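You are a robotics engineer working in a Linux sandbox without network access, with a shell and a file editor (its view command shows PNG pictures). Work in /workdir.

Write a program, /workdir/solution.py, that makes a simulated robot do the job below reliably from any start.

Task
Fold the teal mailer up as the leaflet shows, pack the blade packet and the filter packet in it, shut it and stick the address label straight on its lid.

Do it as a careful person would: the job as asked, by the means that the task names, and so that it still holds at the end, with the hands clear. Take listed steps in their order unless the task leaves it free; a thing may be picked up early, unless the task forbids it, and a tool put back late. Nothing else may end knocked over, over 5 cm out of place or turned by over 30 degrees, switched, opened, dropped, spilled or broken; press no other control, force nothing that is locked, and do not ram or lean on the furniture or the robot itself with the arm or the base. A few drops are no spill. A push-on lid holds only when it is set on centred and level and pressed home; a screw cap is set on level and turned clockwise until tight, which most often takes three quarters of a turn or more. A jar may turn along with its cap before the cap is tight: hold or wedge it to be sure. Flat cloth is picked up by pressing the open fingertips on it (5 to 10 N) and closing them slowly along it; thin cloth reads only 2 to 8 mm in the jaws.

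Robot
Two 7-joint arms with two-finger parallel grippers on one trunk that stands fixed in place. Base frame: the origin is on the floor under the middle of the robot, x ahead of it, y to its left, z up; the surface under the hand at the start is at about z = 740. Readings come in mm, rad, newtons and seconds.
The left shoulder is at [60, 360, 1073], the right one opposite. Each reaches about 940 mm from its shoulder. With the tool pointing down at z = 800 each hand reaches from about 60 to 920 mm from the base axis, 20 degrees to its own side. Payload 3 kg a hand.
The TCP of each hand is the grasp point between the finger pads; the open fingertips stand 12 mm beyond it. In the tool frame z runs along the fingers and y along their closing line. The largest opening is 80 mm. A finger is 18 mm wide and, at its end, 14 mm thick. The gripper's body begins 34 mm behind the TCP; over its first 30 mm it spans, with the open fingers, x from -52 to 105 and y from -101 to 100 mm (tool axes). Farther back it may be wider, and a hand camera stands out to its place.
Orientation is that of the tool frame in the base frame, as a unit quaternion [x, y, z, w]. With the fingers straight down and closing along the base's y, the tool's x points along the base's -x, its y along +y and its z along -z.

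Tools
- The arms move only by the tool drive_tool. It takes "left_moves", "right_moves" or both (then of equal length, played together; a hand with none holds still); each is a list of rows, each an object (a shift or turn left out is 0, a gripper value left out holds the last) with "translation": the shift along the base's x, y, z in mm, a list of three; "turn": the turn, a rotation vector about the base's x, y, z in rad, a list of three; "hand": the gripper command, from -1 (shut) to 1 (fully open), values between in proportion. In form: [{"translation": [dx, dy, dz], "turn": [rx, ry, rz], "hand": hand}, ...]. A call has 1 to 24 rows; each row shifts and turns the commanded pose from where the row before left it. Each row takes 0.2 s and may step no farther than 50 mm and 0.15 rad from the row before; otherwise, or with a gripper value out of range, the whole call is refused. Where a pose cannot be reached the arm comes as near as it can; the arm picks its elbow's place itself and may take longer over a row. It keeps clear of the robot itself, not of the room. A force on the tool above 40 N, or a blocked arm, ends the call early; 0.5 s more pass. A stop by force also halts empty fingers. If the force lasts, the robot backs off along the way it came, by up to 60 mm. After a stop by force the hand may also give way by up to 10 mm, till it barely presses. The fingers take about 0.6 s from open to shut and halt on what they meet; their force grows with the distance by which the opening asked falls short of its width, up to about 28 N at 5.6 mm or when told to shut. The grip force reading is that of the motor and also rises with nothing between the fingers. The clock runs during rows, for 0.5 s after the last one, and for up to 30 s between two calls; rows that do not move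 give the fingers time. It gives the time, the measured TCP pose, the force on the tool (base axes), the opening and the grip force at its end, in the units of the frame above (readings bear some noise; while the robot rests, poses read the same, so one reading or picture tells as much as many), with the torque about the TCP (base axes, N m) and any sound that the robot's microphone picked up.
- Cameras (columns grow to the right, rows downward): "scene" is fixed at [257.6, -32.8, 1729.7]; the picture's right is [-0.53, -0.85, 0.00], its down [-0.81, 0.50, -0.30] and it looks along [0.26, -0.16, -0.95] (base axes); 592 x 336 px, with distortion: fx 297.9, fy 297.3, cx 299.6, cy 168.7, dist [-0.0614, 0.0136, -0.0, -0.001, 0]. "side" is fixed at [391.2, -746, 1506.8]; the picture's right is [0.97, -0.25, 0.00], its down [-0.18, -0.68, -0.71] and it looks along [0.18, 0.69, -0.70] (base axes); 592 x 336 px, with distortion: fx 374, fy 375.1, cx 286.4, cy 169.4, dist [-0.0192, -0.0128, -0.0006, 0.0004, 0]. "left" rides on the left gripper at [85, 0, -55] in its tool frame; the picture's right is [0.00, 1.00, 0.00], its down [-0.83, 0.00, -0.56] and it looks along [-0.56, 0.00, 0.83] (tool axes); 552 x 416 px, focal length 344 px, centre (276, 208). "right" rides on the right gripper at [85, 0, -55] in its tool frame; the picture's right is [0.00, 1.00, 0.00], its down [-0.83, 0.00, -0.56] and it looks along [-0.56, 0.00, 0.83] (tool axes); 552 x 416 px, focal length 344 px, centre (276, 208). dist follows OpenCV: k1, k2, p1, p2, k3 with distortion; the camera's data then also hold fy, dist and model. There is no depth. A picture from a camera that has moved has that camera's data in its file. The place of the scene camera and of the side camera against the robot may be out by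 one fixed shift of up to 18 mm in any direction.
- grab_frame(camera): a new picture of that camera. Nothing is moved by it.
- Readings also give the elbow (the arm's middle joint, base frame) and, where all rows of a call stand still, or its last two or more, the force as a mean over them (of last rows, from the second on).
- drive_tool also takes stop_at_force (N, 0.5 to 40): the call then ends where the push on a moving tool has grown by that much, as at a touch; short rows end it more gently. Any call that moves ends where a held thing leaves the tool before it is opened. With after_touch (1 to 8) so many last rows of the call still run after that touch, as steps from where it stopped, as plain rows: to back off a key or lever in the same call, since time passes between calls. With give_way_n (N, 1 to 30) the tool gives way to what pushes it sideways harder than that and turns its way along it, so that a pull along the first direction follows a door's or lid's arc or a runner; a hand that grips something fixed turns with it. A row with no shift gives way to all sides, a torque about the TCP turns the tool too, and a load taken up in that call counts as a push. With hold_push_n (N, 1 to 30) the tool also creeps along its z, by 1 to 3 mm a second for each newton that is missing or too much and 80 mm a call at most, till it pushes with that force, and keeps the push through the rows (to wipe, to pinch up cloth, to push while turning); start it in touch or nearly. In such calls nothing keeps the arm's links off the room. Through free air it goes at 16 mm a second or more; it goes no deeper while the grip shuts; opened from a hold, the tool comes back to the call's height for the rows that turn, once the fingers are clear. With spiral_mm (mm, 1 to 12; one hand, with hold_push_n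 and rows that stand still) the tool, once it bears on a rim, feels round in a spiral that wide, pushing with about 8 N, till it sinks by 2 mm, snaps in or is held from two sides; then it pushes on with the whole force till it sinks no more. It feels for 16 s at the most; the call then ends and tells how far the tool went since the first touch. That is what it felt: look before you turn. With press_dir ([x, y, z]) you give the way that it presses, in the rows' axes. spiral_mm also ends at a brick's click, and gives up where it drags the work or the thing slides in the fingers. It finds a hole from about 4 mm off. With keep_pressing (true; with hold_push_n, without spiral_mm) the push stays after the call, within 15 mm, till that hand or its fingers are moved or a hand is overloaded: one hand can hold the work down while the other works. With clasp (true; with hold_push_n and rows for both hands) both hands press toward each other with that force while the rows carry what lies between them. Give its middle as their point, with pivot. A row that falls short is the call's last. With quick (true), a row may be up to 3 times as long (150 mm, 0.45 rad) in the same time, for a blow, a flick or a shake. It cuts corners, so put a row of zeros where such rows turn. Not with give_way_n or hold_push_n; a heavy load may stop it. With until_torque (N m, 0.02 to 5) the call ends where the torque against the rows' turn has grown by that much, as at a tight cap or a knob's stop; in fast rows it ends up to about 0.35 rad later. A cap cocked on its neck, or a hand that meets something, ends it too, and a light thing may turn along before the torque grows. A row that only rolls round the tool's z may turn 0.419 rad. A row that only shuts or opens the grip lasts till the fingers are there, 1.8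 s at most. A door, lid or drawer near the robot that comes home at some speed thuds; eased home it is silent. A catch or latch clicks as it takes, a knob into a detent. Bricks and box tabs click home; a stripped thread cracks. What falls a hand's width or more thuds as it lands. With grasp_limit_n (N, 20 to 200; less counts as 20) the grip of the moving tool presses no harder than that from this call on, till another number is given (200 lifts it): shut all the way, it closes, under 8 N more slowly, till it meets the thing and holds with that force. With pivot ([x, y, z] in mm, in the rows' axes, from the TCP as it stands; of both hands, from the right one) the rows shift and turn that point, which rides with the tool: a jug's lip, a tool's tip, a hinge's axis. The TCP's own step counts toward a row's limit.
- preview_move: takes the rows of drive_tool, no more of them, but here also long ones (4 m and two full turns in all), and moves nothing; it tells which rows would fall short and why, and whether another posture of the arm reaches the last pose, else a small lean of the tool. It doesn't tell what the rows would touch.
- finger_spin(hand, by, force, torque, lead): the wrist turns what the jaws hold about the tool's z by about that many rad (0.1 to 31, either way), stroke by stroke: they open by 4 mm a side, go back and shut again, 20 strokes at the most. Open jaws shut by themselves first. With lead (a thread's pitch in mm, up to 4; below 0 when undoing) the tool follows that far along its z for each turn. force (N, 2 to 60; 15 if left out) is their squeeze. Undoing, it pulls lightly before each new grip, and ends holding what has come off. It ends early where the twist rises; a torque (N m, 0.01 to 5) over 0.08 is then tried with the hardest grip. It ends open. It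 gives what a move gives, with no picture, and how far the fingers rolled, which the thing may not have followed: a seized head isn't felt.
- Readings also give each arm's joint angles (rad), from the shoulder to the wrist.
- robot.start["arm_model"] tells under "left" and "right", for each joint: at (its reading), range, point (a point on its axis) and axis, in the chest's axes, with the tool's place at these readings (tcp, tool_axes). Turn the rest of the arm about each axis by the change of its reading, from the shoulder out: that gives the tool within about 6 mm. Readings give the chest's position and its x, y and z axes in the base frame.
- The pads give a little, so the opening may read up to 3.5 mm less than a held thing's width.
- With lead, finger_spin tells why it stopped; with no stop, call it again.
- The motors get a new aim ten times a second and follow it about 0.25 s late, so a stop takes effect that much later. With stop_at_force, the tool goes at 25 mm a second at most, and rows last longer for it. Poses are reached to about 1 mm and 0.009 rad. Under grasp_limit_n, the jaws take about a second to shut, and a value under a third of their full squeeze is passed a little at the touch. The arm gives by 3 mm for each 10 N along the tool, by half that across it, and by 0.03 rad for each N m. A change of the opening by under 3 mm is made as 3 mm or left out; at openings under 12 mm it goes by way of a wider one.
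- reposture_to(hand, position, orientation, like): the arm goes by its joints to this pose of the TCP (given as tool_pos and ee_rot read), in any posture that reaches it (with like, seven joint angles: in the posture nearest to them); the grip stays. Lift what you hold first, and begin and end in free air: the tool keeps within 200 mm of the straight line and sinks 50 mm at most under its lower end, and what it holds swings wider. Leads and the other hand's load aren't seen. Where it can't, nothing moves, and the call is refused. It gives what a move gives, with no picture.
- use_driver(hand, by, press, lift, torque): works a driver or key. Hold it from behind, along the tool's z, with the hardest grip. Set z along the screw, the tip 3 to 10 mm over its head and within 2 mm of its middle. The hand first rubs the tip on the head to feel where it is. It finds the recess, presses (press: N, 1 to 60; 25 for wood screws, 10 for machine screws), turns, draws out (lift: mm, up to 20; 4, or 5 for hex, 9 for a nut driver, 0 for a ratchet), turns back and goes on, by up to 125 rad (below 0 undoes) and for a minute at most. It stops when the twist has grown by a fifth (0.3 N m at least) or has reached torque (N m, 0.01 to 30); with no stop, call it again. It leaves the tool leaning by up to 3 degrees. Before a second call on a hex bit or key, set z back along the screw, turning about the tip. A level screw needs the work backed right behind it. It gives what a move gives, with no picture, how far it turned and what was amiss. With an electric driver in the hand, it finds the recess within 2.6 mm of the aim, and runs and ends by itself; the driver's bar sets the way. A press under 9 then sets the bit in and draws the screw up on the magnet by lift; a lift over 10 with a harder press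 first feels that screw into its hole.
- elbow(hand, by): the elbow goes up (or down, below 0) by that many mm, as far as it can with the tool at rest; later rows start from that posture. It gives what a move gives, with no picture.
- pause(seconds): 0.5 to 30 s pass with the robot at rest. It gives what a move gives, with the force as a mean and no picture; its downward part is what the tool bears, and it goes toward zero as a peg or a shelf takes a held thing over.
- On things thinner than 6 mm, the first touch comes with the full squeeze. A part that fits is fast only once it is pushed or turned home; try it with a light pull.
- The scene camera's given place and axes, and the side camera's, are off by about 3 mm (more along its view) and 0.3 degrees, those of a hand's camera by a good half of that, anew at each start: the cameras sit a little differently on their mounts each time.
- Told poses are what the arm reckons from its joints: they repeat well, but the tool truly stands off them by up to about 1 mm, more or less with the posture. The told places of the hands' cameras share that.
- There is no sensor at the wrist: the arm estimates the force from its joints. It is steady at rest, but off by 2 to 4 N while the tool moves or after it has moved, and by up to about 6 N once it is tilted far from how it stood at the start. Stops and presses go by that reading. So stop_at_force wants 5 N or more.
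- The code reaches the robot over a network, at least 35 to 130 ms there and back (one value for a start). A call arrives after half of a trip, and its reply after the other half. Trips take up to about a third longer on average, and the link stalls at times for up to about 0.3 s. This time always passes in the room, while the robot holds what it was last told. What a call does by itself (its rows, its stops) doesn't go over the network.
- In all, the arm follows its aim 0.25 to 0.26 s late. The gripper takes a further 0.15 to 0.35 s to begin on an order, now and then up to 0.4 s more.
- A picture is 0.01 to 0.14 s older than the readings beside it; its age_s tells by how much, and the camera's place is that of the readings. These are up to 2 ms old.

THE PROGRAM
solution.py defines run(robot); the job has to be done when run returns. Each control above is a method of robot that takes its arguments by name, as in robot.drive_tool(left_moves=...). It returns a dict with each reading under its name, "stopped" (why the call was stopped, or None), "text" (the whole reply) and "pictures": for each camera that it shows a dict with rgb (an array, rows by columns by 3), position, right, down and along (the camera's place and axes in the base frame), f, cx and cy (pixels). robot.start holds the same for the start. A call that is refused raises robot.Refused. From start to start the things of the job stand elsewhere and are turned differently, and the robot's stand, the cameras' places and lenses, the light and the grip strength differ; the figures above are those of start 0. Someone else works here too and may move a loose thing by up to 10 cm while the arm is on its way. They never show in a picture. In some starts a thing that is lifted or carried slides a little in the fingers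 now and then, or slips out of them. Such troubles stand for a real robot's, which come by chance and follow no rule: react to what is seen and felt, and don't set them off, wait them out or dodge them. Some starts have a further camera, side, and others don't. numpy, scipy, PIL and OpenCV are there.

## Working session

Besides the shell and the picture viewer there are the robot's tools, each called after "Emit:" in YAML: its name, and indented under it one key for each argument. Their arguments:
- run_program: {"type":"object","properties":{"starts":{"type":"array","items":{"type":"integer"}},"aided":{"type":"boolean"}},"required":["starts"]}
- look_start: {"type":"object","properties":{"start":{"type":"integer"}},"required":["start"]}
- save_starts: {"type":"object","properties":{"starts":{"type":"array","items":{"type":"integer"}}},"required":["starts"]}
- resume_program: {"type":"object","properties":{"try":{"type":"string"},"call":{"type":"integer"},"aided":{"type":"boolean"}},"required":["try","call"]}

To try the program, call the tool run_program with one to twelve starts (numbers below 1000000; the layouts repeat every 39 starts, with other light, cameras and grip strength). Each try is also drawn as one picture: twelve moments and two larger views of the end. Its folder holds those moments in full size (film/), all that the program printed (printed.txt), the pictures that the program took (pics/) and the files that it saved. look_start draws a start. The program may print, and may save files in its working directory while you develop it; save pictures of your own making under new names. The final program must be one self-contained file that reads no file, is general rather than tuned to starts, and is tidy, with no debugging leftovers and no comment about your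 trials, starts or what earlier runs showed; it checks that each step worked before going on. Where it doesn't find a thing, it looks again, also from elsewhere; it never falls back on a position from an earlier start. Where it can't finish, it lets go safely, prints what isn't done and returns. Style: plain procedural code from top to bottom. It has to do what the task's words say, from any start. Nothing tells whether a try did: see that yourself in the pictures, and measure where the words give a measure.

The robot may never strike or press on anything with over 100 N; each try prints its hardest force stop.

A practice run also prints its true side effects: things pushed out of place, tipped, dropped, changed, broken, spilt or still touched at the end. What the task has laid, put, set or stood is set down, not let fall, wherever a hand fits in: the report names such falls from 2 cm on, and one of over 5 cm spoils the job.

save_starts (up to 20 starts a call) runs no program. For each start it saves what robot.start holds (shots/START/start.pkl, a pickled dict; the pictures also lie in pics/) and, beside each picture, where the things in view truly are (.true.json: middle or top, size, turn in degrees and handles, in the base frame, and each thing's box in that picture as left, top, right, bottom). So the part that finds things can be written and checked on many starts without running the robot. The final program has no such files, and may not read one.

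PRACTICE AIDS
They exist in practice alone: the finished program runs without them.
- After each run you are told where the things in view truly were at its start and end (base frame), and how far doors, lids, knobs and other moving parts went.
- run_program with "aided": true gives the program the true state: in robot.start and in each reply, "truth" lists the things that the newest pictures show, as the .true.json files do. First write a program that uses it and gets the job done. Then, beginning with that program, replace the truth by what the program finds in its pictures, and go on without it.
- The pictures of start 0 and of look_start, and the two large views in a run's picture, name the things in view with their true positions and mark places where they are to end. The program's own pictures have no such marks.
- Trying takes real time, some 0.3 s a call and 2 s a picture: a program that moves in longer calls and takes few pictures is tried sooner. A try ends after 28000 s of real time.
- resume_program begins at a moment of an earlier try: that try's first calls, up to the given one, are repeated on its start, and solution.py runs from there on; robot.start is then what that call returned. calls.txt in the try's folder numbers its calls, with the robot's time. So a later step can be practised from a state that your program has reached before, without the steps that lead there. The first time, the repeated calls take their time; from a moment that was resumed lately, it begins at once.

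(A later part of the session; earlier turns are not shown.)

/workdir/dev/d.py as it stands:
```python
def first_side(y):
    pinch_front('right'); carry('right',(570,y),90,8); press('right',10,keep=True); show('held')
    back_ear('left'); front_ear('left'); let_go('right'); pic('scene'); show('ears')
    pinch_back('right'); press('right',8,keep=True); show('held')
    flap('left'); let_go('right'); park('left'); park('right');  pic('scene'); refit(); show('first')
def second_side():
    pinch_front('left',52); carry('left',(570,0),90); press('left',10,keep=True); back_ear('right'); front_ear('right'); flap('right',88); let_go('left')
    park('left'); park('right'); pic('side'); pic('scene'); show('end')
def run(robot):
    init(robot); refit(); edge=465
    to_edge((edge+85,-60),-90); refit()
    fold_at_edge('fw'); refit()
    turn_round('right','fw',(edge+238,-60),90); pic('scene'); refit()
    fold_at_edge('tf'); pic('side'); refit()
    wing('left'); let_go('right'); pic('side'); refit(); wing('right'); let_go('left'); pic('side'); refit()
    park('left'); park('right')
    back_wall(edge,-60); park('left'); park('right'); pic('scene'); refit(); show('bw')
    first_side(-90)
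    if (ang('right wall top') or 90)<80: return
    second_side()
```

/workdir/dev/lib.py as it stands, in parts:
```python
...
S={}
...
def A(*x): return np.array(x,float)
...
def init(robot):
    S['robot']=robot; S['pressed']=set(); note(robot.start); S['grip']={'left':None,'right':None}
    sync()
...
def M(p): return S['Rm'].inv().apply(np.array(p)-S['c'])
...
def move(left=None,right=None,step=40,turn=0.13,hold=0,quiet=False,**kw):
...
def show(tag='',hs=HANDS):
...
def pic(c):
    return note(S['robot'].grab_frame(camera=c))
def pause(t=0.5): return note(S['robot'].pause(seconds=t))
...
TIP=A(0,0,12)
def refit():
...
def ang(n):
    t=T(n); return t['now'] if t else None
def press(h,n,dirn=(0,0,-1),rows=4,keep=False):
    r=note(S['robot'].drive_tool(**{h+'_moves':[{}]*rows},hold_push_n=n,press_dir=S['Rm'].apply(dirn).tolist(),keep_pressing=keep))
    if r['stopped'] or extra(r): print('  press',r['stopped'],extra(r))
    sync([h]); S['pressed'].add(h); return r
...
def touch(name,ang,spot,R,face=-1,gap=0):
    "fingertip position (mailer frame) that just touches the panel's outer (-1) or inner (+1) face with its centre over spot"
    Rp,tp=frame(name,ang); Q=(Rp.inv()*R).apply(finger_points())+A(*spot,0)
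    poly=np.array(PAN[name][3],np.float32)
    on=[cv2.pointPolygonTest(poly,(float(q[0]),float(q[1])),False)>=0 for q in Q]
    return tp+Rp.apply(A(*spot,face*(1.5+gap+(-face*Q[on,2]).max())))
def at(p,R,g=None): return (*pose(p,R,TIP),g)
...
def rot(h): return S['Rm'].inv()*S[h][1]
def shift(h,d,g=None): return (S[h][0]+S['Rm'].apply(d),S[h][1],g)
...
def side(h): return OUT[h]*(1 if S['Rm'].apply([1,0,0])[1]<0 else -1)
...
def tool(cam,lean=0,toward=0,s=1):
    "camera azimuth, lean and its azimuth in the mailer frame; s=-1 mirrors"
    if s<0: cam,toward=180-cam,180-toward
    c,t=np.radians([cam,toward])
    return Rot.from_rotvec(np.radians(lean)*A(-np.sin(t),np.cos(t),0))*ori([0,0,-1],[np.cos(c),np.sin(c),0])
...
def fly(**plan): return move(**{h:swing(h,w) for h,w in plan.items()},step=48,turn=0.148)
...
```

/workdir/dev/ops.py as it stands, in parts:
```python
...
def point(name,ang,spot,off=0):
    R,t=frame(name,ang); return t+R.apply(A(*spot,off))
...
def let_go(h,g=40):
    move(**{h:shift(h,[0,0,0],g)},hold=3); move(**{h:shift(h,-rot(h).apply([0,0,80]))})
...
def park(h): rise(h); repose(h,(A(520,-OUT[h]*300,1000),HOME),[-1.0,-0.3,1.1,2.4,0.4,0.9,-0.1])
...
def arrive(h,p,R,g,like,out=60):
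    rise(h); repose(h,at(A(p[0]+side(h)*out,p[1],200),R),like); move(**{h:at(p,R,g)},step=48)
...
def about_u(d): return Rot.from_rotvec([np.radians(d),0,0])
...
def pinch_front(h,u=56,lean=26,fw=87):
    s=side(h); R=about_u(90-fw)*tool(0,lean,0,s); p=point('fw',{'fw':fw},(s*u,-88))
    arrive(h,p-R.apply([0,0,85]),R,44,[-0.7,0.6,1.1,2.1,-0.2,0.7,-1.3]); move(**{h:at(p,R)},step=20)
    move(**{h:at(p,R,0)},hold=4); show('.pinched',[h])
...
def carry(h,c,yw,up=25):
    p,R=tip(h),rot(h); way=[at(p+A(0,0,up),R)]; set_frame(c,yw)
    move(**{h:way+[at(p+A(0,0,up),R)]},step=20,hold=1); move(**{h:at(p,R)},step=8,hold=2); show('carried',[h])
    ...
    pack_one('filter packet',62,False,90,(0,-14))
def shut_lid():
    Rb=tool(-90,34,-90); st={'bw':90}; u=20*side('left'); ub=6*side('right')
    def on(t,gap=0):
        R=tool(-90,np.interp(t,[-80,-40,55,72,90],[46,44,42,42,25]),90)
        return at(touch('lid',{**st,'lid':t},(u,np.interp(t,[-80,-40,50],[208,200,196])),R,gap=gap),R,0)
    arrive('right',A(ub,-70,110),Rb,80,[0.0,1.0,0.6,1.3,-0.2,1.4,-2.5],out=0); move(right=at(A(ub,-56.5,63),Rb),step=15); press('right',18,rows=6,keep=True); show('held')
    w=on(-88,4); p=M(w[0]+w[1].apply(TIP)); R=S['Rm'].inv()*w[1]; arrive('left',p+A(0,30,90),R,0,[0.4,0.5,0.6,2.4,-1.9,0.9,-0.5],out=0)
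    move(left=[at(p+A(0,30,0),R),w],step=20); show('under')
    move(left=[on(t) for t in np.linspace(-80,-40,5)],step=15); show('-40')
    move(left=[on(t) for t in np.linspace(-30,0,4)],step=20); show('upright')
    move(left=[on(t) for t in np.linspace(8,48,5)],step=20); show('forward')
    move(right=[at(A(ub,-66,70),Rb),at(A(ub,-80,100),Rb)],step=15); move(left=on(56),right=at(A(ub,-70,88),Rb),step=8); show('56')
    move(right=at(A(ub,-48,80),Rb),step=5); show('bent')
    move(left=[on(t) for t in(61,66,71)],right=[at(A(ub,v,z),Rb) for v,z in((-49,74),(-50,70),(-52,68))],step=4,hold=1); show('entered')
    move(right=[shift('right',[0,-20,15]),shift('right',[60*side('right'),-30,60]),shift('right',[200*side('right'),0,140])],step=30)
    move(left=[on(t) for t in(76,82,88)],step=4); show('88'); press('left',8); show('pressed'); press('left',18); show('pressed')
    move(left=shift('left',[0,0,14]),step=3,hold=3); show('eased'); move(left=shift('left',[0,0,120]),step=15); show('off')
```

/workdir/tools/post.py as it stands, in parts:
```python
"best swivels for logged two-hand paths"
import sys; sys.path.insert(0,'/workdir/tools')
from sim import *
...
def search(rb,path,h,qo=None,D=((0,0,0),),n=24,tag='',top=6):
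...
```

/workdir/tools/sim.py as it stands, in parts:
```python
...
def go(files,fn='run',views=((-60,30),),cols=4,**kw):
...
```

```bash
cd /workdir; tools/pr 037 | sed 's/[lr][fb]e=[0-9]* //g; s/[lr]\(iw\|ow\|wt\)=\(88\|89\|90\|91\) //g' | cut -c1-170; ls runs/037_start31/pics; python3 - <<'E'
import json
L=[json.loads(l) for l in open('/workdir/runs/037_start31/log.jsonl')]
seen={}
for l in L:
    for t in l['truth']: seen[t['name']]=t
for n in ('teal mailer lid','teal mailer tuck flap','teal mailer','teal mailer inside','teal mailer left lid wing','teal mailer front wall'): print(seen.get(n))
print(list(seen))
E
```

```text
527.4 .pinched | l[51 -55 35] F[0 -0 1] g2.9 | box[0 0 3] y90.0 t2 | bw=89 fw=89 rwt=89
530.2 carried | l[51 -55 35] F[-0 -0 1] g2.9 | box[0 0 3] y90.0 t2 | bw=89 fw=89 rwt=89
544.9 .gripped | l[241 -52 6] F[-0 -0 0] g32.4 | box[0 0 1] y90.0 t0 | fw=89 rlw=95 rwt=89
551.3 in | l[-0 1 17] F[1 -0 1] g32.4 | box[0 0 3] y90.0 t2 | bw=89 fw=89 row=90
554.8 packed | l[-0 2 127] F[1 -0 0] g41.3 | box[0 0 1] y90.0 t0 | bw=89 fw=89 llw=94 lid=-83 rlw=95 rwt=89
[('blade packet' array([ 1.  2. 11.]) 90.0) ('filter packet' array([ 229. -184.    8.]) -77.0)]
561.8 pushed | l[0 2 17] F[-0 -1 0] g41.3 | box[0 0 1] y90.0 t0 | bw=89 fw=89 rwt=89
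570.0 .gripped | l[227 -183 6] F[0 -1 0] g61.2 | box[0 0 1] y90.0 t0 | fw=89 rwt=89
576.0 in | l[-0 -13 17] F[0 -0 1] g61.2 | box[0 0 1] y90.0 t0 | bw=89 fw=89 rwt=89
579.3 packed | l[-0 -13 127] F[0 -0 0] g69.1 | box[0 0 1] y90.0 t0 | bw=89 fw=89 lid=-83 rwt=89
[('blade packet' array([ 1. 29. 11.]) 90.0) ('filter packet' array([ -1. -15.  11.]) -90.0)]
582.9 packed | l[339 16 247] F[-0 -1 -0] g69.1 | r[-259 16 248] F[3 -2 -1] g24.5 | box[0 0 1] y90.0 t0 | llw=94 rwt=89
592.0 held | l[339 16 248] F[0 -0 -0] g69.1 | r[-6 -60 58] F[-6 -1 17] g79.9 | box[0 0 5] y90.0 t4 | bw=89 fw=89 rwt=89
599.6 under | l[19 150 38] F[0 1 1] g0.0 | r[-6 -60 58] F[-4 -0 18] g79.9 | box[1 0 4] y90.0 t3 | bw=89 fw=89 lid=-83 rlw=95 tf=94
602.2 -40 | l[19 119 120] F[0 0 -0] g0.0 | r[-5 -60 58] F[-4 -1 18] g79.9 | box[1 0 5] y90.0 t4 | fw=90 llw=94 lid=-49 rlw=95 tf=94
603.7 upright | l[20 62 145] F[1 0 1] g0.0 | r[-5 -60 58] F[-4 -2 18] g79.9 | box[1 0 6] y90.0 t5 | fw=91 llw=94 lid=-9 rlw=95 tf=94
605.3 forward | l[19 -7 117] F[2 1 4] g0.0 | r[-5 -60 58] F[-4 -2 17] g79.9 | box[1 0 5] y90.0 t4 | bw=91 fw=91 llw=94 lid=44 rlw=95 tf=94
607.7 56 | l[20 -14 109] F[1 1 2] g0.0 | r[-6 -70 87] F[-1 -0 -4] g79.9 | box[0 -11 1] y90.0 t0 | bw=91 fw=91 llw=94 lid=49 rlw=95 tf=99
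609.3 bent | l[20 -14 108] F[2 1 3] g0.0 | r[-6 -47 80] F[-1 -1 -0] g79.9 | box[0 -11 1] y90.0 t0 | bw=91 fw=91 llw=94 lid=49 rlw=95 tf=130
611.4 entered | l[19 -23 92] F[0 1 5] g0.0 | r[-6 -52 67] F[-0 -0 -2] g79.9 | box[0 -10 1] y90.0 t0 | bw=91 fw=91 llw=94 lid=66 rlw=95 tf=133
616.5 88 | l[19 -29 68] F[1 -0 4] g0.0 | r[-206 -51 208] F[0 0 -3] g79.9 | box[0 -11 1] y90.0 t0 | bw=91 fw=90 llw=94 lid=86 rlw=95 tf=103
617.9 pressed | l[19 -29 64] F[1 -1 3] g0.0 | r[-206 -51 208] F[0 0 -2] g79.9 | box[0 -11 1] y90.0 t0 | bw=91 fw=90 llw=94 lid=90 rlw=95 tf=103
619.3 pressed | l[19 -29 61] F[5 2 17] g0.0 | r[-206 -51 208] F[0 0 -2] g79.9 | box[0 -11 1] y90.0 t0 | bw=91 fw=90 llw=94 lid=92 rlw=95 tf=103
621.5 eased | l[20 -29 69] F[0 -1 1] g0.0 | r[-206 -51 208] F[0 -0 -3] g79.9 | box[0 -11 1] y90.0 t0 | bw=91 fw=90 llw=94 lid=85 rlw=95 tf=103
623.7 off | l[20 -30 188] F[0 -0 0] g0.0 | r[-206 -52 207] F[-0 0 -4] g79.9 | box[1 -18 1] y88.0 t0 | bw=91 fw=90 llw=94 lid=36 rlw=95 tf=104
632.5 end | l[339 16 247] F[0 -0 0] g0.0 | r[-206 -51 208] F[-1 -0 -3] g79.9 | box[1 -18 1] y88.0 t0 | fw=90 llw=94 lid=36 tf=104
{'name': 'address label' 'centre': [614 -404 815] 'size': [50 75 0] 'yaw': -94 'tilt': 1 'foot_top_z': [814 816]}
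{'name': 'label feeder' 'centre': [659 -407 777] 'size': [120 118 75] 'yaw': -94 'tilt': 0 'foot_top_z': [740 815]}
256_scene.json
256_scene.png
257_scene.json
257_scene.png
268_scene.json
268_scene.png
292_scene.json
292_scene.png
314_side.json
314_side.png
317_scene.json
317_scene.png
{'name': 'teal mailer lid', 'centre': [534.0, -39.0, 841.0], 'moves': 'turns', 'axis': [0.03, 1.0, 0.0], 'pivot': [501.0, -38.0, 799.0], 'now': 36.5, 'shut_open': [90.0, 0.0]}
{'name': 'teal mailer tuck flap', 'centre': [581.0, -40.0, 862.0], 'handles': [[592.0, -41.0, 848.0]], 'moves': 'turns', 'axis': [0.03, 1.0, 0.0], 'pivot': [565.0, -40.0, 882.0], 'now': 103.8, 'shut_open': [90.0, 0.0]}
{'name': 'teal mailer', 'centre': [554.0, -39.0, 741.0], 'size': [176.0, 108.0, 3.0], 'yaw': 88.0, 'tilt': 0, 'foot_top_z': [740.0, 743.0]}
{'name': 'teal mailer inside', 'top': [550.0, -39.0, 743.0], 'size': [132.0, 81.0], 'yaw': 88.0}
{'name': 'teal mailer left lid wing', 'centre': [549.0, -115.0, 829.0], 'handles': [[571.0, -114.0, 825.0]], 'moves': 'turns', 'axis': [0.61, -0.02, 0.79], 'pivot': [530.0, -116.0, 840.0], 'now': 93.9, 'shut_open': [90.0, 0.0]}
{'name': 'teal mailer front wall', 'centre': [608.0, -41.0, 770.0], 'moves': 'turns', 'axis': [-0.03, -1.0, 0.0], 'pivot': [608.0, -41.0, 741.0], 'now': 89.5, 'shut_open': [90.0, 0.0]}
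['teal mailer', 'blade packet', 'teal mailer inside', 'filter packet', 'address label', 'teal mailer right front ear', 'teal mailer front wall', 'teal mailer right inner wall', 'teal mailer right wall top', 'teal mailer right outer wall', 'teal mailer right back ear', 'teal mailer back wall', 'teal mailer left front ear', 'teal mailer left inner wall', 'teal mailer left wall top', 'teal mailer left outer wall', 'red charging lead', 'yellow charging plug', 'teal mailer right lid wing', 'teal mailer left back ear', 'teal mailer lid', 'teal mailer left lid wing', 'label feeder', 'teal mailer tuck flap']
```

View /workdir/runs/037_start31/film.png

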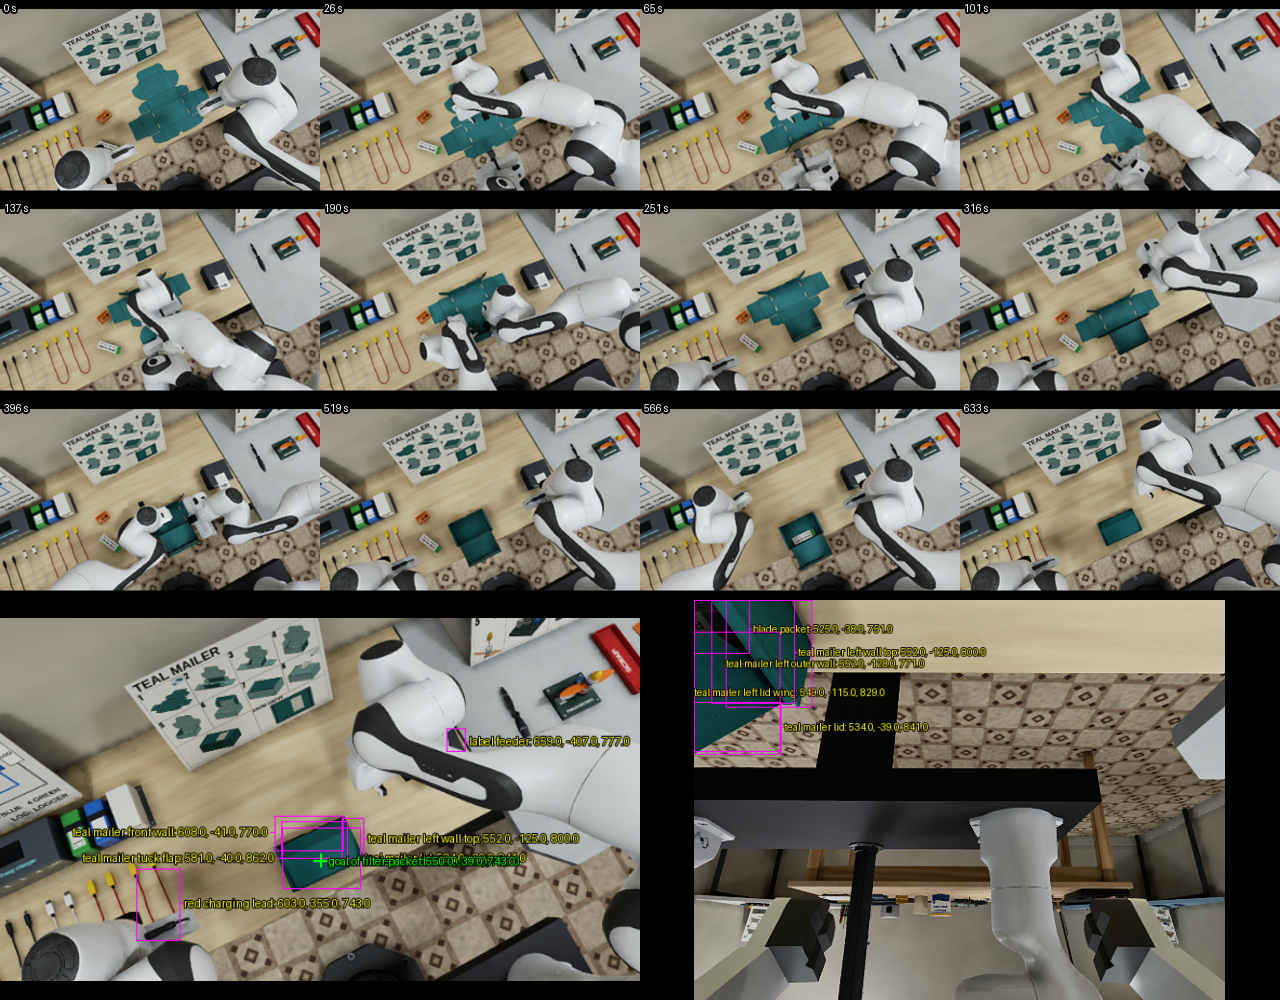

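```bash
cd /workdir
python3 - <<'E'
s=open('dev/ops.py').read()
s=s[:s.index('def shut_lid')]+'''def shut_lid():
    sa,sb=side('left'),side('right')
    def grip(t,total,sink=0,g=None):
        st={'bw':90,'lid':t,'tf':total-90-t}; R=about_u(total-90)*tool(0,12,0,sb); k=np.radians(t)
        return at(point('tf',st,(sb*28,240))+sink*A(0,np.sin(k),-np.cos(k)),R,g)
    Ra=tool(0,48,0,sa); p=A(sa*79,-34,67.5)
    arrive('left',p+A(sa*10,0,50),Ra,0,[-0.7,0.8,1.1,2.1,-0.2,0.7,-1.3],out=20); move(left=at(p+A(0,0,3),Ra),step=15); press('left',16,rows=6,keep=True); show('held')
    w=grip(-84,100); p=M(w[0]+w[1].apply(TIP)); R=S['Rm'].inv()*w[1]
    arrive('right',p-R.apply([0,0,70]),R,50,[-0.6,0.5,1.0,2.4,-0.3,0.4,-1.0],out=20); move(right=w,step=20); move(right=grip(-84,100,0,0),hold=4); show('pinched')
    move(right=[grip(t,k,d) for t,k,d in((-72,110,0),(-60,119,0),(-48,126,0),(-36,128,0),(-24,128,0.5),(-12,128,1),(0,128,1.5),(12,128,1.5))],step=15); show('upright')
    move(left=[shift('left',[sa*6,0,12]),shift('left',[sa*90,0,60])],step=20)
    move(right=[grip(t,128,1.5) for t in(23,34,45,55)],step=12); show('forward')
    def on(t,r=178,gap=0):
        R=tool(-90,np.interp(t,[72,90],[42,25]),90)
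        return at(touch('lid',{'bw':90,'lid':t},(sa*28,r),R,gap=gap),R,0)
    w=on(55,gap=30); p=M(w[0]+w[1].apply(TIP)); R=S['Rm'].inv()*w[1]
    arrive('left',p+A(0,30,30),R,0,[0.4,0.5,0.6,2.4,-1.9,0.9,-0.5],out=60); move(left=on(55,gap=10),step=20); move(left=on(55),step=3); show('behind')
    let_go('right',60); show('let go')
    Rb=tool(-90,34,-90)
    def guide(t,rel,r,gap=0): return at(touch('tf',{'bw':90,'lid':t,'tf':rel},(sb*20,216.6+r),Rb,gap=gap),Rb,0)
    w=guide(55,40,36,25); fly(right=w); show('above')
    move(right=[guide(55,rel,36) for rel in(45,58,70,82,94,104,112)],step=8,hold=1); show('bent')
    move(left=[on(t) for t in(60,64,68)],right=[guide(t,rel,r) for t,rel,r in((60,112,36),(64,111,32),(68,109,27))],step=3,hold=1); show('entered')
    move(right=[shift('right',[0,-20,15]),shift('right',[60*sb,-30,60]),shift('right',[200*sb,0,140])],step=30); show('alone')
    move(left=[on(t,r) for t,r in((72,182),(78,190),(84,198),(89,200))],step=4); show('88'); press('left',12,rows=8); show('pressed'); pause(10)
    move(left=shift('left',[0,0,14]),step=3,hold=3); show('eased'); move(left=shift('left',[0,0,120]),step=15); show('off')
'''
open('dev/ops.py','w').write(s)
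E
cat > /tmp/t.py <<'E'
import sys; sys.path.insert(0,'/workdir/tools')
from post import *
def f(G,rb):
    globals().update({k:v for k,v in G.items() if k not in('PAN','H','P')})
    S['q']=0; i=rb.K.index('lid'); rb.mx[i]=np.radians(136); rb.mx[rb.K.index('tf')]=np.radians(170)
    init(rb); refit(); park('left'); park('right'); 
    def sh(tag='',*a,**k): marks[tag]=len(rb.path); sh0(tag,*a,**k)
    sh0=G['show']; G['show']=sh
    shut_lid()
marks={}
rb=go(['dev/lib.py','dev/ops.py','dev/d.py'],fn=f,c=(535,-40),yaw=90,edge=465,lock='lr',rest={'fw':89,'tf':94,'llw':94,'rlw':94,'bw':89,'lid':-79,'lfe':90,'rfe':90,'lbe':90,'rbe':90},views=((10,15),),cols=5)
E
python3 /tmp/t.py 2>&1 | sed 's/[lr][fb]e=[0-9]* //g; s/[lr]\(iw\|ow\|wt\)=\(88\|89\|90\|91\) //g' | cut -c1-290
```

```text
   click l
   click r
9.8 held | l tip[78.9, -34.0, 67.6] F[-0.5, -0.1, 16.0] g0.0 | r tip[-260.0, 15.0, 248.0] F[0.0, 0.0, 0.0] g80.0 | box[0, 0, 2] y90.0 t0 | bw=84 fw=89 llw=94 lid=-83 rlw=94 tf=94
        F/l:46 F/r:28 Lf+/rwt:8 Lf-/rwt:8 
14.8 pinched | l tip[79.0, -34.0, 67.6] F[-0.2, -0.1, 16.0] g0.0 | r tip[-28.0, 154.1, 93.5] F[-0.1, 0.5, 0.3] g2.8 | box[0, 0, 2] y90.0 t0 | bw=89 fw=89 llw=94 lid=-88 rlw=94 tf=100
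        F/l:16 F/r:74 Lf+/rwt:8 Lf-/rwt:9 Rf+/tf:28 Rf-/tf:28 
18.5 upright | l tip[79.0, -34.1, 67.6] F[0.1, -0.6, 16.0] g0.0 | r tip[-28.0, 18.7, 180.9] F[-0.1, 2.3, 11.2] g8.3 | box[0, -1, 1] y90.3 t0 | bw=92 fw=89 llw=94 rlw=94 tf=55
        F/l:16 F/r:21 Lf+/rwt:8 Lf-/rwt:9 Rf+/tf:38 Rf-/tf:29 
22.3 forward | l tip[169.0, -34.0, 124.7] F[-0.0, -0.0, -0.0] g0.0 | r tip[-27.9, -45.1, 138.2] F[0.5, -1.9, 5.7] g9.3 | box[0, 0, 10] y90.2 t9 | bw=84 fw=89 llw=94 lid=66 rlw=94 tf=10
        F/l:21 F/r:25 Lf+/rwt:6 Lf-/rwt:7 Rf+/tf:45 Rf-/tf:27 
28.7 behind | l tip[28.0, 1.6, 99.8] F[0.0, 0.7, 1.8] g0.0 | r tip[-28.1, -45.3, 137.8] F[-0.4, -2.8, 3.8] g2.7 | box[0, 1, 7] y90.0 t6 | bw=84 fw=89 llw=94 lid=72 rlw=94 tf=-21
        F/l:71 F/r:6 Lf+/lid:1 Lf-/lid:1 Rf+/tf:30 Rf-/tf:29 
30.9 let go | l tip[28.0, 1.6, 99.7] F[0.0, 1.2, 1.2] g0.0 | r tip[-44.6, -93.0, 198.7] F[0.0, 0.0, -0.0] g60.0 | box[-1, 0, 2] y89.6 t0 | bw=92 fw=89 llw=94 lid=52 rlw=94 tf=45
        F/l:10 F/r:43 Lf+/lid:7 Lf-/lid:9 Rf+/tf:28 Rf-/tf:28 
34.2 above | l tip[28.0, 1.6, 99.7] F[0.0, 1.2, 1.1] g0.0 | r tip[-20.0, -70.2, 147.1] F[-0.0, -0.0, 0.0] g0.0 | box[0, -4, 2] y88.9 t0 | bw=92 fw=89 llw=94 lid=49 rlw=94 tf=45
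        F/l:2 F/r:5 Lf+/lid:3 
37.3 bent | l tip[28.0, 1.9, 99.7] F[0.1, 2.8, 1.5] g0.0 | r tip[-20.1, -48.1, 86.3] F[-0.6, -4.5, 0.8] g0.0 | box[0, 13, 2] y87.5 t0 | bw=92 fw=89 llw=94 lid=58 rlw=94 tf=87
        F/l:4 F/r:9 Lf+/lid:4 Rf-/tf:4 
39.6 entered | l tip[28.0, -5.2, 88.7] F[-0.1, 1.3, 1.3] g0.0 | r tip[-20.0, -53.2, 72.2] F[-0.1, -0.8, 0.4] g0.0 | box[2, 22, 2] y86.2 t0 | bw=92 fw=89 llw=94 lid=72 rlw=94 tf=52
        F/l:4 F/r:5 Lf+/lid:4 Rf-/tf:4 
42.1 alone | l tip[28.0, -5.4, 88.8] F[0.0, 0.7, 2.0] g0.0 | r tip[-220.0, -53.1, 212.2] F[0.0, -0.0, -0.0] g0.0 | box[2, 22, 2] y86.2 t0 | bw=92 fw=89 llw=94 lid=72 rlw=94 tf=45
        F/l:2 F/r:29 Lf+/lid:2 Rf-/tf:1 
  SHORT left [-0.3  0.9  5.6] 0.011 []
45.0 88 | l tip[27.8, -33.0, 71.9] F[-1.7, 4.8, 30.9] g0.0 | r tip[-220.0, -53.1, 212.2] F[0.0, -0.0, -0.0] g0.0 | box[2, 18, 18] y86.1 t18 | bw=92 fw=86 llw=94 lid=88 rlw=94 tf=5
        F/l:32 Lf+/lid:2 Lf-/lid:27 
47.1 pressed | l tip[28.0, -33.5, 73.6] F[-0.2, 2.0, 11.8] g0.0 | r tip[-220.0, -53.1, 212.2] F[0.0, -0.0, -0.0] g0.0 | box[2, 18, 17] y86.1 t17 | bw=92 fw=89 llw=94 lid=86 rlw=94 tf=34
        F/l:30 Lf+/lid:2 Lf-/lid:25 
49.8 eased | l tip[28.0, -33.8, 85.8] F[0.0, 0.5, 1.7] g0.0 | r tip[-220.0, -53.1, 212.2] F[0.0, -0.0, -0.0] g0.0 | box[2, 19, 16] y86.0 t15 | bw=92 fw=89 llw=94 lid=77 rlw=94 tf=45
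        F/l:12 Lf-/lid:11 
51.9 off | l tip[28.0, -33.9, 205.5] F[0.0, 0.0, -0.0] g0.0 | r tip[-220.0, -53.1, 212.2] F[0.0, -0.0, -0.0] g0.0 | box[2, 21, 2] y86.0 t0 | bw=92 fw=89 llw=94 lid=37 rlw=94 tf=45
        F/l:16 Lf+/lid:1 Lf-/lid:2 
calls 29 time 52 cpu 7
```

```bash
cd /workdir && python3 - <<'E'
s=open('dev/ops.py').read()
s=s[:s.index('def shut_lid')]+'''def shut_lid():
    sa,sb=side('left'),side('right')
    def grip(t,total,g=None):
        st={'bw':91,'lid':t,'tf':total-91-t}; R=about_u(total-90)*tool(0,12,0,sb)
        return at(point('tf',st,(sb*28,234)),R,g)
    Ra=tool(0,48,0,sa); p=A(sa*79,-36,67.5)
    arrive('left',p+A(sa*10,0,50),Ra,0,[-0.7,0.8,1.1,2.1,-0.2,0.7,-1.3],out=20); move(left=at(p+A(0,0,3),Ra),step=15); press('left',16,rows=6,keep=True); show('held')
    w=grip(-86,99); p=M(w[0]+w[1].apply(TIP)); R=S['Rm'].inv()*w[1]; R=S['Rm'].inv()*w[1]; back=R.apply([0,7*sb,0])*0
    arrive('right',p-R.apply([0,0,70]),R,50,[-0.6,0.5,1.0,2.4,-0.3,0.4,-1.0],out=20); move(right=[at(p-R.apply([0,0,14]),R),at(p-R.apply([0,0,14]),R,20)],step=20,hold=2); move(right=w,step=8); move(right=grip(-86,99,0),hold=3); show('pinched')
    move(right=[grip(t,k) for t,k in((-72,110),(-60,119),(-48,126),(-36,128),(-24,128),(-12,128),(0,128),(12,128),(24,128),(35,128))],step=15); show('upright')
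    move(left=[shift('left',[sa*6,0,12]),shift('left',[sa*90,0,60])],step=20)
    move(right=[grip(t,128) for t in(45,55)],step=12); show('forward')
    def block(t,off=0):
        "one fingertip on the lid, the other behind the back wall"
        p1=point('lid',{'bw':91,'lid':t},(sa*25,112+42),-1.5); p2=A(sa*25,55.5,45); d=p2-p1; g=np.linalg.norm(d)
        R=about_u(np.degrees(np.arctan2(d[2],d[1])))*tool(0,10,0,sa)
        return at((p1+p2)/2-R.apply([0,0,off+1.5]),R,g)
    w=block(55,50); p=M(w[0]+w[1].apply(TIP)); R=S['Rm'].inv()*w[1]
    arrive('left',p,R,w[2],S.get('la',[0.0,0.6,0.9,2.4,-1.6,0.9,0.3]),out=60); move(left=block(55,10),step=20); move(left=block(55),step=3); show('behind')
    let_go('right',60); show('let go')
    Rb=tool(-90,34,-90)
    def guide(t,rel,r,gap=0): return at(touch('tf',{'bw':91,'lid':t,'tf':rel},(sb*10,216.6+r),Rb,gap=gap),Rb,0)
    w=guide(55,40,38,25); fly(right=w); show('above')
    move(right=[guide(55,rel,38) for rel in(45,58,70,82,94,104,112)],step=8,hold=1); show('bent')
    move(left=[block(t) for t in(60,65,70)],right=[guide(t,rel,r) for t,rel,r in((60,112,37),(65,110,31),(70,108,25))],step=3,hold=1); show('entered')
    def top(t,gap=0): return at(touch('lid',{'bw':91,'lid':t},(sb*10,203),Rb,gap=gap),Rb,0)
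    move(right=[shift('right',[0,-18,8]),shift('right',[0,-18,45]),top(70,10)],step=15); show('alone')
    move(right=[top(t) for t in(70,76,82,88)],step=4); show('88'); press('right',12,rows=8); show('pressed'); pause(10)
    move(left=shift('left',-rot('left').apply([0,0,80])),step=25)
    move(right=shift('right',[0,0,14]),step=3,hold=3); show('eased'); move(right=shift('right',[0,0,120]),step=15); show('off')
'''
open('dev/ops.py','w').write(s)
E
cat >> /tmp/t.py <<'E'
P=rb.path[marks['behind']:marks['pressed']]
search(rb,P,'left',qo=[0,1,0.6,1.3,-0.2,1.4,-2.5])
E
python3 /tmp/t.py 2>&1 | sed 's/[lr][fb]e=[0-9]* //g; s/[lr]\(iw\|ow\|wt\)=\(88\|89\|90\|91\) //g' | cut -c1-290
```

```text
   click l
   click r
9.8 held | l tip[78.9, -36.0, 67.6] F[-0.5, -0.1, 16.0] g0.0 | r tip[-260.0, 15.0, 248.0] F[0.0, 0.0, 0.0] g80.0 | box[0, 0, 2] y90.0 t0 | bw=84 fw=89 llw=94 lid=-83 rlw=94 tf=94
        F/l:46 F/r:28 Lf+/rwt:8 Lf-/rwt:8 
16.1 pinched | l tip[79.0, -36.0, 67.6] F[-0.1, -0.1, 16.0] g0.0 | r tip[-28.0, 154.6, 85.9] F[-0.1, 0.6, 0.3] g2.7 | box[0, 0, 2] y90.0 t0 | bw=90 fw=89 llw=94 lid=-90 rlw=94 tf=99
        F/l:16 F/r:76 Lf+/rwt:8 Lf-/rwt:8 Rf+/tf:28 Rf-/tf:28 
20.6 upright | l tip[79.0, -36.0, 67.6] F[0.2, 0.2, 16.0] g0.0 | r tip[-27.9, -20.5, 160.6] F[0.7, -7.6, 14.7] g2.8 | box[0, 0, 1] y90.3 t0 | bw=83 fw=89 llw=94 lid=46 rlw=94 rwt=90
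        F/l:16 F/r:30 Lf+/rwt:8 Lf-/rwt:9 Rf+/tf:41 Rf-/tf:29 
23.6 forward | l tip[169.0, -36.0, 124.7] F[-0.0, 0.0, -0.0] g0.0 | r tip[-28.0, -44.9, 132.7] F[-0.1, -2.8, 5.4] g2.8 | box[0, 0, 2] y90.2 t0 | bw=84 fw=89 llw=94 lid=66 rlw=94 tf=-20
        F/l:21 F/r:17 Lf+/rwt:7 Lf-/rwt:6 Rf+/tf:30 Rf-/tf:27 
30.9 behind | l tip[25.6, 40.4, 66.7] F[1.7, 11.1, 6.5] g53.9 | r tip[-28.3, -46.3, 133.6] F[-1.7, -10.6, 10.2] g2.7 | box[0, 0, 2] y89.9 t0 | bw=88 fw=89 llw=94 lid=61 rlw=94 tf=-20
        F/l:42 F/r:15 Lf-/bw:11 Rf+/tf:29 Rf-/tf:29 
33.1 let go | l tip[25.3, 38.4, 66.2] F[0.4, 0.5, 3.3] g53.8 | r tip[-44.6, -92.6, 193.4] F[0.0, 0.0, -0.0] g60.0 | box[0, 0, 2] y90.1 t0 | bw=92 fw=89 llw=94 lid=54 rlw=94 tf=46
        F/l:13 F/r:44 Lf+/lid:11 Lf-/bw:11 Rf+/tf:27 Rf-/tf:29 
36.4 above | l tip[25.3, 38.6, 66.1] F[0.0, 1.3, 2.7] g53.7 | r tip[-10.0, -74.7, 144.6] F[-0.0, -0.0, 0.0] g0.0 | box[0, 0, 2] y90.1 t0 | bw=92 fw=89 llw=94 lid=53 rlw=94 tf=46
        F/l:3 F/r:5 Lf+/lid:3 
39.5 bent | l tip[25.3, 38.9, 65.7] F[0.2, 3.0, 0.3] g53.8 | r tip[-10.1, -50.1, 82.9] F[-0.4, -4.8, 2.8] g0.0 | box[0, 2, 2] y89.8 t0 | bw=91 fw=89 llw=94 lid=56 rlw=94 tf=107
        F/l:3 F/r:10 Lf+/lid:3 Lf-/bw:3 Rf+/tf:2 Rf-/tf:4 
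41.6 entered | l tip[25.4, 36.8, 63.0] F[0.3, 7.6, 10.4] g51.2 | r tip[-10.0, -56.3, 68.2] F[-0.2, -6.0, -2.6] g0.0 | box[0, 2, 2] y89.6 t0 | bw=92 fw=87 llw=94 lid=66 rlw=94 tf=101
        F/l:14 F/r:7 Lf+/lid:13 Lf-/bw:5 Rf+/tf:2 Rf-/tf:5 
43.9 alone | l tip[25.3, 36.0, 62.5] F[0.2, 3.5, 8.1] g51.4 | r tip[-10.0, -27.0, 106.8] F[-0.0, -0.0, 0.0] g0.0 | box[0, 2, 2] y89.6 t0 | bw=92 fw=83 llw=94 lid=67 rlw=94 tf=97
        F/l:13 F/r:13 Lf+/lid:14 Rf+/tf:1 Rf-/tf:7 
46.8 88 | l tip[25.3, 35.5, 61.0] F[0.0, 0.0, 0.0] g51.2 | r tip[-10.0, -37.7, 68.2] F[-0.2, 0.8, 2.6] g0.0 | box[0, 2, 3] y89.6 t1 | bw=92 fw=83 llw=94 lid=87 rlw=94 tf=91
        F/l:9 F/r:9 Lf+/lid:9 Lf-/bw:1 Rf+/lid:5 Rf-/lid:3 
49.8 pressed | l tip[25.3, 35.5, 61.0] F[0.0, 0.0, 0.0] g51.2 | r tip[-10.0, -37.5, 60.3] F[-0.1, 2.1, 12.0] g0.0 | box[0, 1, 2] y89.6 t1 | bw=92 fw=88 llw=94 lid=92 rlw=94 tf=88
        F/r:12 Rf+/lid:6 Rf-/lid:6 
53.8 eased | l tip[39.2, 81.0, 125.3] F[-0.0, -0.0, -0.0] g51.2 | r tip[-10.0, -37.9, 72.1] F[-0.0, 0.0, -0.0] g0.0 | box[0, 1, 2] y89.6 t0 | bw=92 fw=88 llw=94 lid=92 rlw=94 tf=88
        F/l:22 F/r:12 Rf+/lid:6 Rf-/lid:6 
55.9 off | l tip[39.2, 81.0, 125.3] F[-0.0, -0.0, -0.0] g51.2 | r tip[-10.0, -37.9, 192.1] F[-0.0, 0.0, -0.0] g0.0 | box[0, 1, 2] y89.6 t0 | bw=92 fw=88 llw=94 lid=92 rlw=94 tf=88
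        F/r:16 
calls 31 time 56 cpu 8
 left
   1.82 [-0.3, 0.8, 1.0, 2.3, -2.3, 0.9, 0.8] [(0.55, 109)]
   1.63 [0.1, 0.5, 0.6, 2.3, -2.3, 0.7, 1.0] [(0.61, 98)]
   1.45 [0.6, 0.5, 0.1, 2.2, -2.2, 0.5, 1.2] [(0.62, 87)]
   1.32 [1.1, 0.5, -0.4, 2.2, -2.3, 0.3, 1.4] [(0.58, 79)]
   0.23 [1.7, 0.9, -0.9, 2.4, 0.0, -0.5, -0.4] [(0.07, 131)]
```

```bash
cd /workdir && python3 - <<'E'
s=open('dev/ops.py').read()
s=s.replace("S.get('la',[0.0,0.6,0.9,2.4,-1.6,0.9,0.3])","[-0.1,0.7,0.8,2.3,-2.2,0.8,0.8]").replace("(45,58,70,82,94,104,112)","(45,58,70,82,94,106,116)").replace("((60,112,37),(65,110,31),(70,108,25))","((60,116,37),(65,116,32),(70,116,26))")
open('dev/ops.py','w').write(s)
E
cat > dev/e1.py <<'E'
def run(robot):
    init(robot); pic('scene'); refit()
    pinch_front('left',52); carry('left',(535,-40),90,8); let_go('left'); park('left'); pic('scene'); refit()
    shut_lid(); pic('side'); park('left'); park('right'); pic('scene'); show('end')
    for i in range(3): pause(20); pic('scene'); print(ang('lid'),ang('tuck flap'))
E
tools/mk dev/e1.py
```

```text
(no output)
```

Emit:
resume_program:
  try: "036_start31"
  call: 217
  aided: true

```text
start 31: the program ran to its end; ended at 677 s after 52 calls; force stops 0; side effects: none; picture: runs/038_start31/film.png
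truly, at the start (base frame, mm): teal mailer middle [595.0, -122.0, 741.0], turned -90.0 degrees; blade packet middle [574.0, 214.0, 748.0], turned 47.0 degrees; teal mailer inside top [599.0, -122.0, 743.0], turned -90.0 degrees; filter packet middle [721.0, 181.0, 748.0], turned -72.0 degrees; address label middle [614.0, -404.0, 815.0], turned -94.0 degrees; teal mailer right front ear middle [514.0, -231.0, 741.0], turned to -0.0 degrees (shut 90.0, open 0.0); teal mailer right outer wall middle [595.0, -240.0, 741.0], turned to -0.0 degrees (shut 90.0, open 0.0); teal mailer right wall top middle [596.0, -272.0, 741.0], turned to 0.0 degrees (shut 90.0, open 0.0); teal mailer right inner wall middle [596.0, -304.0, 741.0], turned to 0.0 degrees (shut 90.0, open 0.0); teal mailer left inner wall middle [594.0, 59.0, 741.0], turned to 0.0 degrees (shut 90.0, open 0.0); teal mailer front wall middle [512.0, -123.0, 741.0], turned to 0.0 degrees (shut 90.0, open 0.0); teal mailer left wall top middle [594.0, 28.0, 741.0], turned to 0.0 degrees (shut 90.0, open 0.0); label feeder middle [659.0, -407.0, 777.0], turned -94.0 degrees; teal mailer left front ear middle [512.0, -14.0, 741.0], turned to -0.0 degrees (shut 90.0, open 0.0); teal mailer right back ear middle [677.0, -230.0, 741.0], turned to 0.0 degrees (shut 90.0, open 0.0); teal mailer left outer wall middle [594.0, -5.0, 741.0], turned to -0.0 degrees (shut 90.0, open 0.0)
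truly, at the end (base frame, mm): teal mailer middle [536.0, -39.0, 741.0], turned 86.0 degrees; blade packet middle [588.0, 202.0, 748.0], turned 29.0 degrees; filter packet middle [720.0, 189.0, 748.0], turned -77.0 degrees; address label middle [614.0, -404.0, 815.0], turned -94.0 degrees; teal mailer left wall top middle [530.0, -124.0, 800.0], turned to 89.1 degrees (shut 90.0, open 0.0); red charging lead middle [603.0, 355.0, 743.0]; label feeder middle [659.0, -407.0, 777.0], turned -94.0 degrees; teal mailer left outer wall middle [530.0, -127.0, 771.0], turned to 89.5 degrees (shut 90.0, open 0.0); teal mailer left lid wing middle [530.0, -114.0, 776.0], turned to 93.9 degrees (shut 90.0, open 0.0); teal mailer left inner wall middle [531.0, -120.0, 771.0], turned to 90.2 degrees (shut 90.0, open 0.0); red charging lead middle [603.0, 463.0, 743.0]; teal mailer right wall top middle [542.0, 46.0, 800.0], turned to 88.7 degrees (shut 90.0, open 0.0); yellow charging plug middle [724.0, 331.0, 746.0], turned -90.0 degrees; teal mailer lid middle [536.0, -39.0, 797.0], turned to 91.5 degrees (shut 90.0, open 0.0); yellow charging plug middle [724.0, 379.0, 746.0], turned -90.0 degrees; teal mailer right outer wall middle [542.0, 50.0, 771.0], turned to 89.5 degrees (shut 90.0, open 0.0)
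truly, parts that move: teal mailer right front ear turns from 90 (shut) to 0 (open) degrees: -0 at the start, -0 to -0 on the way, -0 at the end; teal mailer right outer wall turns from 90 (shut) to 0 (open) degrees: -0 at the start, -0 to 90.1 on the way, 89.5 at the end; teal mailer right wall top turns from 90 (shut) to 0 (open) degrees: 0 at the start, 0 to 89.3 on the way, 88.7 at the end; teal mailer right inner wall turns from 90 (shut) to 0 (open) degrees: 0 at the start, 0 to 90.7 on the way, 90.5 at the end; teal mailer left inner wall turns from 90 (shut) to 0 (open) degrees: 0 at the start, 0 to 90.2 on the way, 90.2 at the end; teal mailer front wall turns from 90 (shut) to 0 (open) degrees: 0 at the start, 0 to 89.5 on the way, 89.3 at the end; teal mailer left wall top turns from 90 (shut) to 0 (open) degrees: 0 at the start, 0 to 89.3 on the way, 89.1 at the end; teal mailer left front ear turns from 90 (shut) to 0 (open) degrees: -0 at the start, -0 to -0 on the way, -0 at the end
] F[-0.4, -0.5, 2.0] g2.6 | box[0, -10, 1] y90.0 t0 | fw=90 liw=90 llw=94 low=90 lwt=89 lid=50 riw=90 rlw=94 row=90 rwt=89 tf=-13
570.1 behind | l tip[24.5, 38.6, 65.6] F[0.4, 0.4, 1.1] g53.3 | r tip[-28.3, -45.1, 133.1] F[-0.1, -0.8, 0.3] g2.6 | box[0, -10, 1] y90.0 t0 | bw=91 fw=90 liw=90 llw=94 lwt=89 lid=50 riw=90 rlw=94 row=90 rwt=89 tf=-13
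573.8 let go | l tip[24.7, 38.9, 66.2] F[0.8, 2.1, 3.3] g53.3 | r tip[-44.0, -93.5, 193.5] F[-0.5, 0.8, -4.5] g60.0 | box[0, -11, 1] y90.0 t0 | bw=91 fw=90 liw=90 llw=94 lwt=89 lid=43 riw=90 rlw=94 row=90 rwt=89 tf=14
577.2 above | l tip[24.8, 39.9, 66.6] F[-1.2, 2.3, 6.6] g53.3 | r tip[-8.7, -76.8, 146.0] F[-2.7, -2.2, -1.7] g0.0 | box[0, -11, 1] y90.0 t0 | bw=91 fw=90 liw=90 llw=94 lwt=89 lid=41 riw=90 rlw=94 row=90 rwt=89 tf=43
580.5 bent | l tip[25.1, 39.0, 66.2] F[0.2, 1.6, 3.9] g53.3 | r tip[-9.3, -48.4, 82.7] F[-2.3, -0.9, -1.3] g0.0 | box[2, 1, 1] y87.0 t0 | bw=91 fw=90 liw=90 llw=94 lwt=89 lid=53 riw=90 rlw=94 row=90 rwt=89 tf=111
582.7 entered | l tip[24.4, 36.5, 64.1] F[1.2, 3.2, 8.0] g50.4 | r tip[-9.1, -52.7, 66.1] F[-0.4, -4.4, -3.3] g0.0 | box[2, 2, 1] y86.0 t0 | bw=91 fw=90 liw=90 llw=94 lwt=89 lid=64 riw=90 rlw=94 row=90 rwt=89 tf=108
584.9 alone | l tip[24.6, 35.4, 62.4] F[0.5, 1.6, 5.6] g50.4 | r tip[-8.8, -28.2, 107.3] F[-2.1, -0.8, -3.8] g0.0 | box[2, 2, 1] y86.0 t0 | bw=91 fw=89 liw=90 llw=94 lwt=89 lid=67 riw=90 rlw=94 row=90 rwt=89 tf=104
587.9 88 | l tip[24.6, 35.9, 61.2] F[0.8, 0.4, 2.4] g50.2 | r tip[-8.9, -39.2, 68.6] F[-1.1, -0.2, -1.5] g0.0 | box[1, 0, 1] y86.0 t0 | bw=91 fw=89 liw=90 llw=94 lwt=89 lid=88 riw=90 rlw=94 row=90 rwt=89 tf=92
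590.1 pressed | l tip[24.6, 36.0, 61.3] F[0.6, 0.4, 1.6] g50.2 | r tip[-9.0, -39.9, 61.4] F[-3.9, 1.3, 11.1] g0.0 | box[1, 0, 2] y86.0 t1 | bw=91 fw=89 liw=90 llw=94 lwt=89 lid=91 riw=90 rlw=94 row=90 rwt=89 tf=88
604.3 eased | l tip[39.1, 81.6, 125.2] F[1.6, -0.6, -0.6] g50.2 | r tip[-8.7, -39.1, 69.9] F[-1.6, 0.9, -2.7] g0.0 | box[1, 0, 1] y86.0 t0 | bw=91 fw=89 liw=90 llw=94 low=90 lwt=89 lid=92 riw=90 rlw=94 rwt=89 tf=88
606.5 off | l tip[39.1, 81.6, 125.2] F[1.7, -0.6, -0.6] g50.2 | r tip[-9.0, -38.8, 190.7] F[-0.7, -1.0, -0.9] g0.0 | box[1, 0, 1] y86.0 t0 | bw=91 fw=89 liw=90 llw=94 lwt=89 lid=92 riw=90 rlw=94 row=90 rwt=89 tf=88
615.0 end | l tip[340.5, 15.5, 248.4] F[1.9, 0.1, -0.1] g50.2 | r tip[-260.0, 15.8, 248.3] F[1.8, -0.8, 0.9] g0.0 | box[1, 0, 1] y86.0 t0 | liw=90 low=90 lwt=89 lid=92 riw=90 row=90 rwt=89
91.5 None
91.5 None
91.5 None
```

```bash
cd /workdir; cat > tools/pq <<'E'
#!/bin/bash
/workdir/tools/pr $1 | sed 's/[lr][fb]e=\(88\|89\|90\|91\) *//g; s/[lr]\(iw\|ow\|wt\)=\(88\|89\|90\|91\) *//g; s/[lr]lw=9[0-9] *//g' | cut -c1-170
E
chmod +x tools/pq; tools/pq
```

```text
527.1 .pinched | l[51 -55 35] F[0 -0 1] g2.9 | box[0 0 3] y90.0 t2 | bw=89 fw=89 lid=-81 
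530.0 carried | l[51 -56 35] F[1 -0 -0] g2.9 | box[0 0 4] y90.0 t2 | bw=89 fw=89 lid=-81 
543.6 held | l[78 -35 67] F[-0 3 16] g0.0 | r[-259 16 248] F[2 -1 0] g24.5 | box[0 0 1] y90.0 t0 | bw=89 fw=89 lid=-80 tf=94
553.1 pinched | l[78 -36 67] F[-0 1 14] g0.0 | r[-27 155 85] F[1 0 -0] g2.6 | box[0 -1 2] y90.0 t0 | bw=90 fw=89 lid=-81 tf=90
557.7 upright | l[79 -38 68] F[-0 -4 14] g0.0 | r[-27 -19 158] F[-0 4 -5] g2.6 | box[-1 -2 4] y91.0 t2 | bw=91 fw=89 lid=31 tf=4
560.9 forward | l[168 -35 122] F[1 -0 -0] g0.0 | r[-28 -45 133] F[-0 -0 2] g2.6 | box[0 -10 1] y90.0 t0 | fw=90 lid=50 tf=-13
570.1 behind | l[24 38 65] F[0 0 1] g53.3 | r[-28 -45 133] F[-0 -0 0] g2.6 | box[0 -10 1] y90.0 t0 | bw=91 fw=90 lid=50 tf=-13
573.8 let go | l[24 38 66] F[0 2 3] g53.3 | r[-44 -93 193] F[-0 0 -4] g60.0 | box[0 -11 1] y90.0 t0 | bw=91 fw=90 lid=43 tf=14
577.2 above | l[24 39 66] F[-1 2 6] g53.3 | r[-8 -76 146] F[-2 -2 -1] g0.0 | box[0 -11 1] y90.0 t0 | bw=91 fw=90 lid=41 tf=43
580.5 bent | l[25 39 66] F[0 1 3] g53.3 | r[-9 -48 82] F[-2 -0 -1] g0.0 | box[2 1 1] y87.0 t0 | bw=91 fw=90 lid=53 tf=111
582.7 entered | l[24 36 64] F[1 3 8] g50.4 | r[-9 -52 66] F[-0 -4 -3] g0.0 | box[2 2 1] y86.0 t0 | bw=91 fw=90 lid=64 tf=108
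584.9 alone | l[24 35 62] F[0 1 5] g50.4 | r[-8 -28 107] F[-2 -0 -3] g0.0 | box[2 2 1] y86.0 t0 | bw=91 fw=89 lid=67 tf=104
587.9 88 | l[24 35 61] F[0 0 2] g50.2 | r[-8 -39 68] F[-1 -0 -1] g0.0 | box[1 0 1] y86.0 t0 | bw=91 fw=89 lid=88 tf=92
590.1 pressed | l[24 36 61] F[0 0 1] g50.2 | r[-9 -39 61] F[-3 1 11] g0.0 | box[1 0 2] y86.0 t1 | bw=91 fw=89 lid=91 tf=88
604.3 eased | l[39 81 125] F[1 -0 -0] g50.2 | r[-8 -39 69] F[-1 0 -2] g0.0 | box[1 0 1] y86.0 t0 | bw=91 fw=89 lid=92 tf=88
606.5 off | l[39 81 125] F[1 -0 -0] g50.2 | r[-9 -38 190] F[-0 -1 -0] g0.0 | box[1 0 1] y86.0 t0 | bw=91 fw=89 lid=92 tf=88
615.0 end | l[340 15 248] F[1 0 -0] g50.2 | r[-260 15 248] F[1 -0 0] g0.0 | box[1 0 1] y86.0 t0 | lid=92 
91.5 None
91.5 None
91.5 None
```

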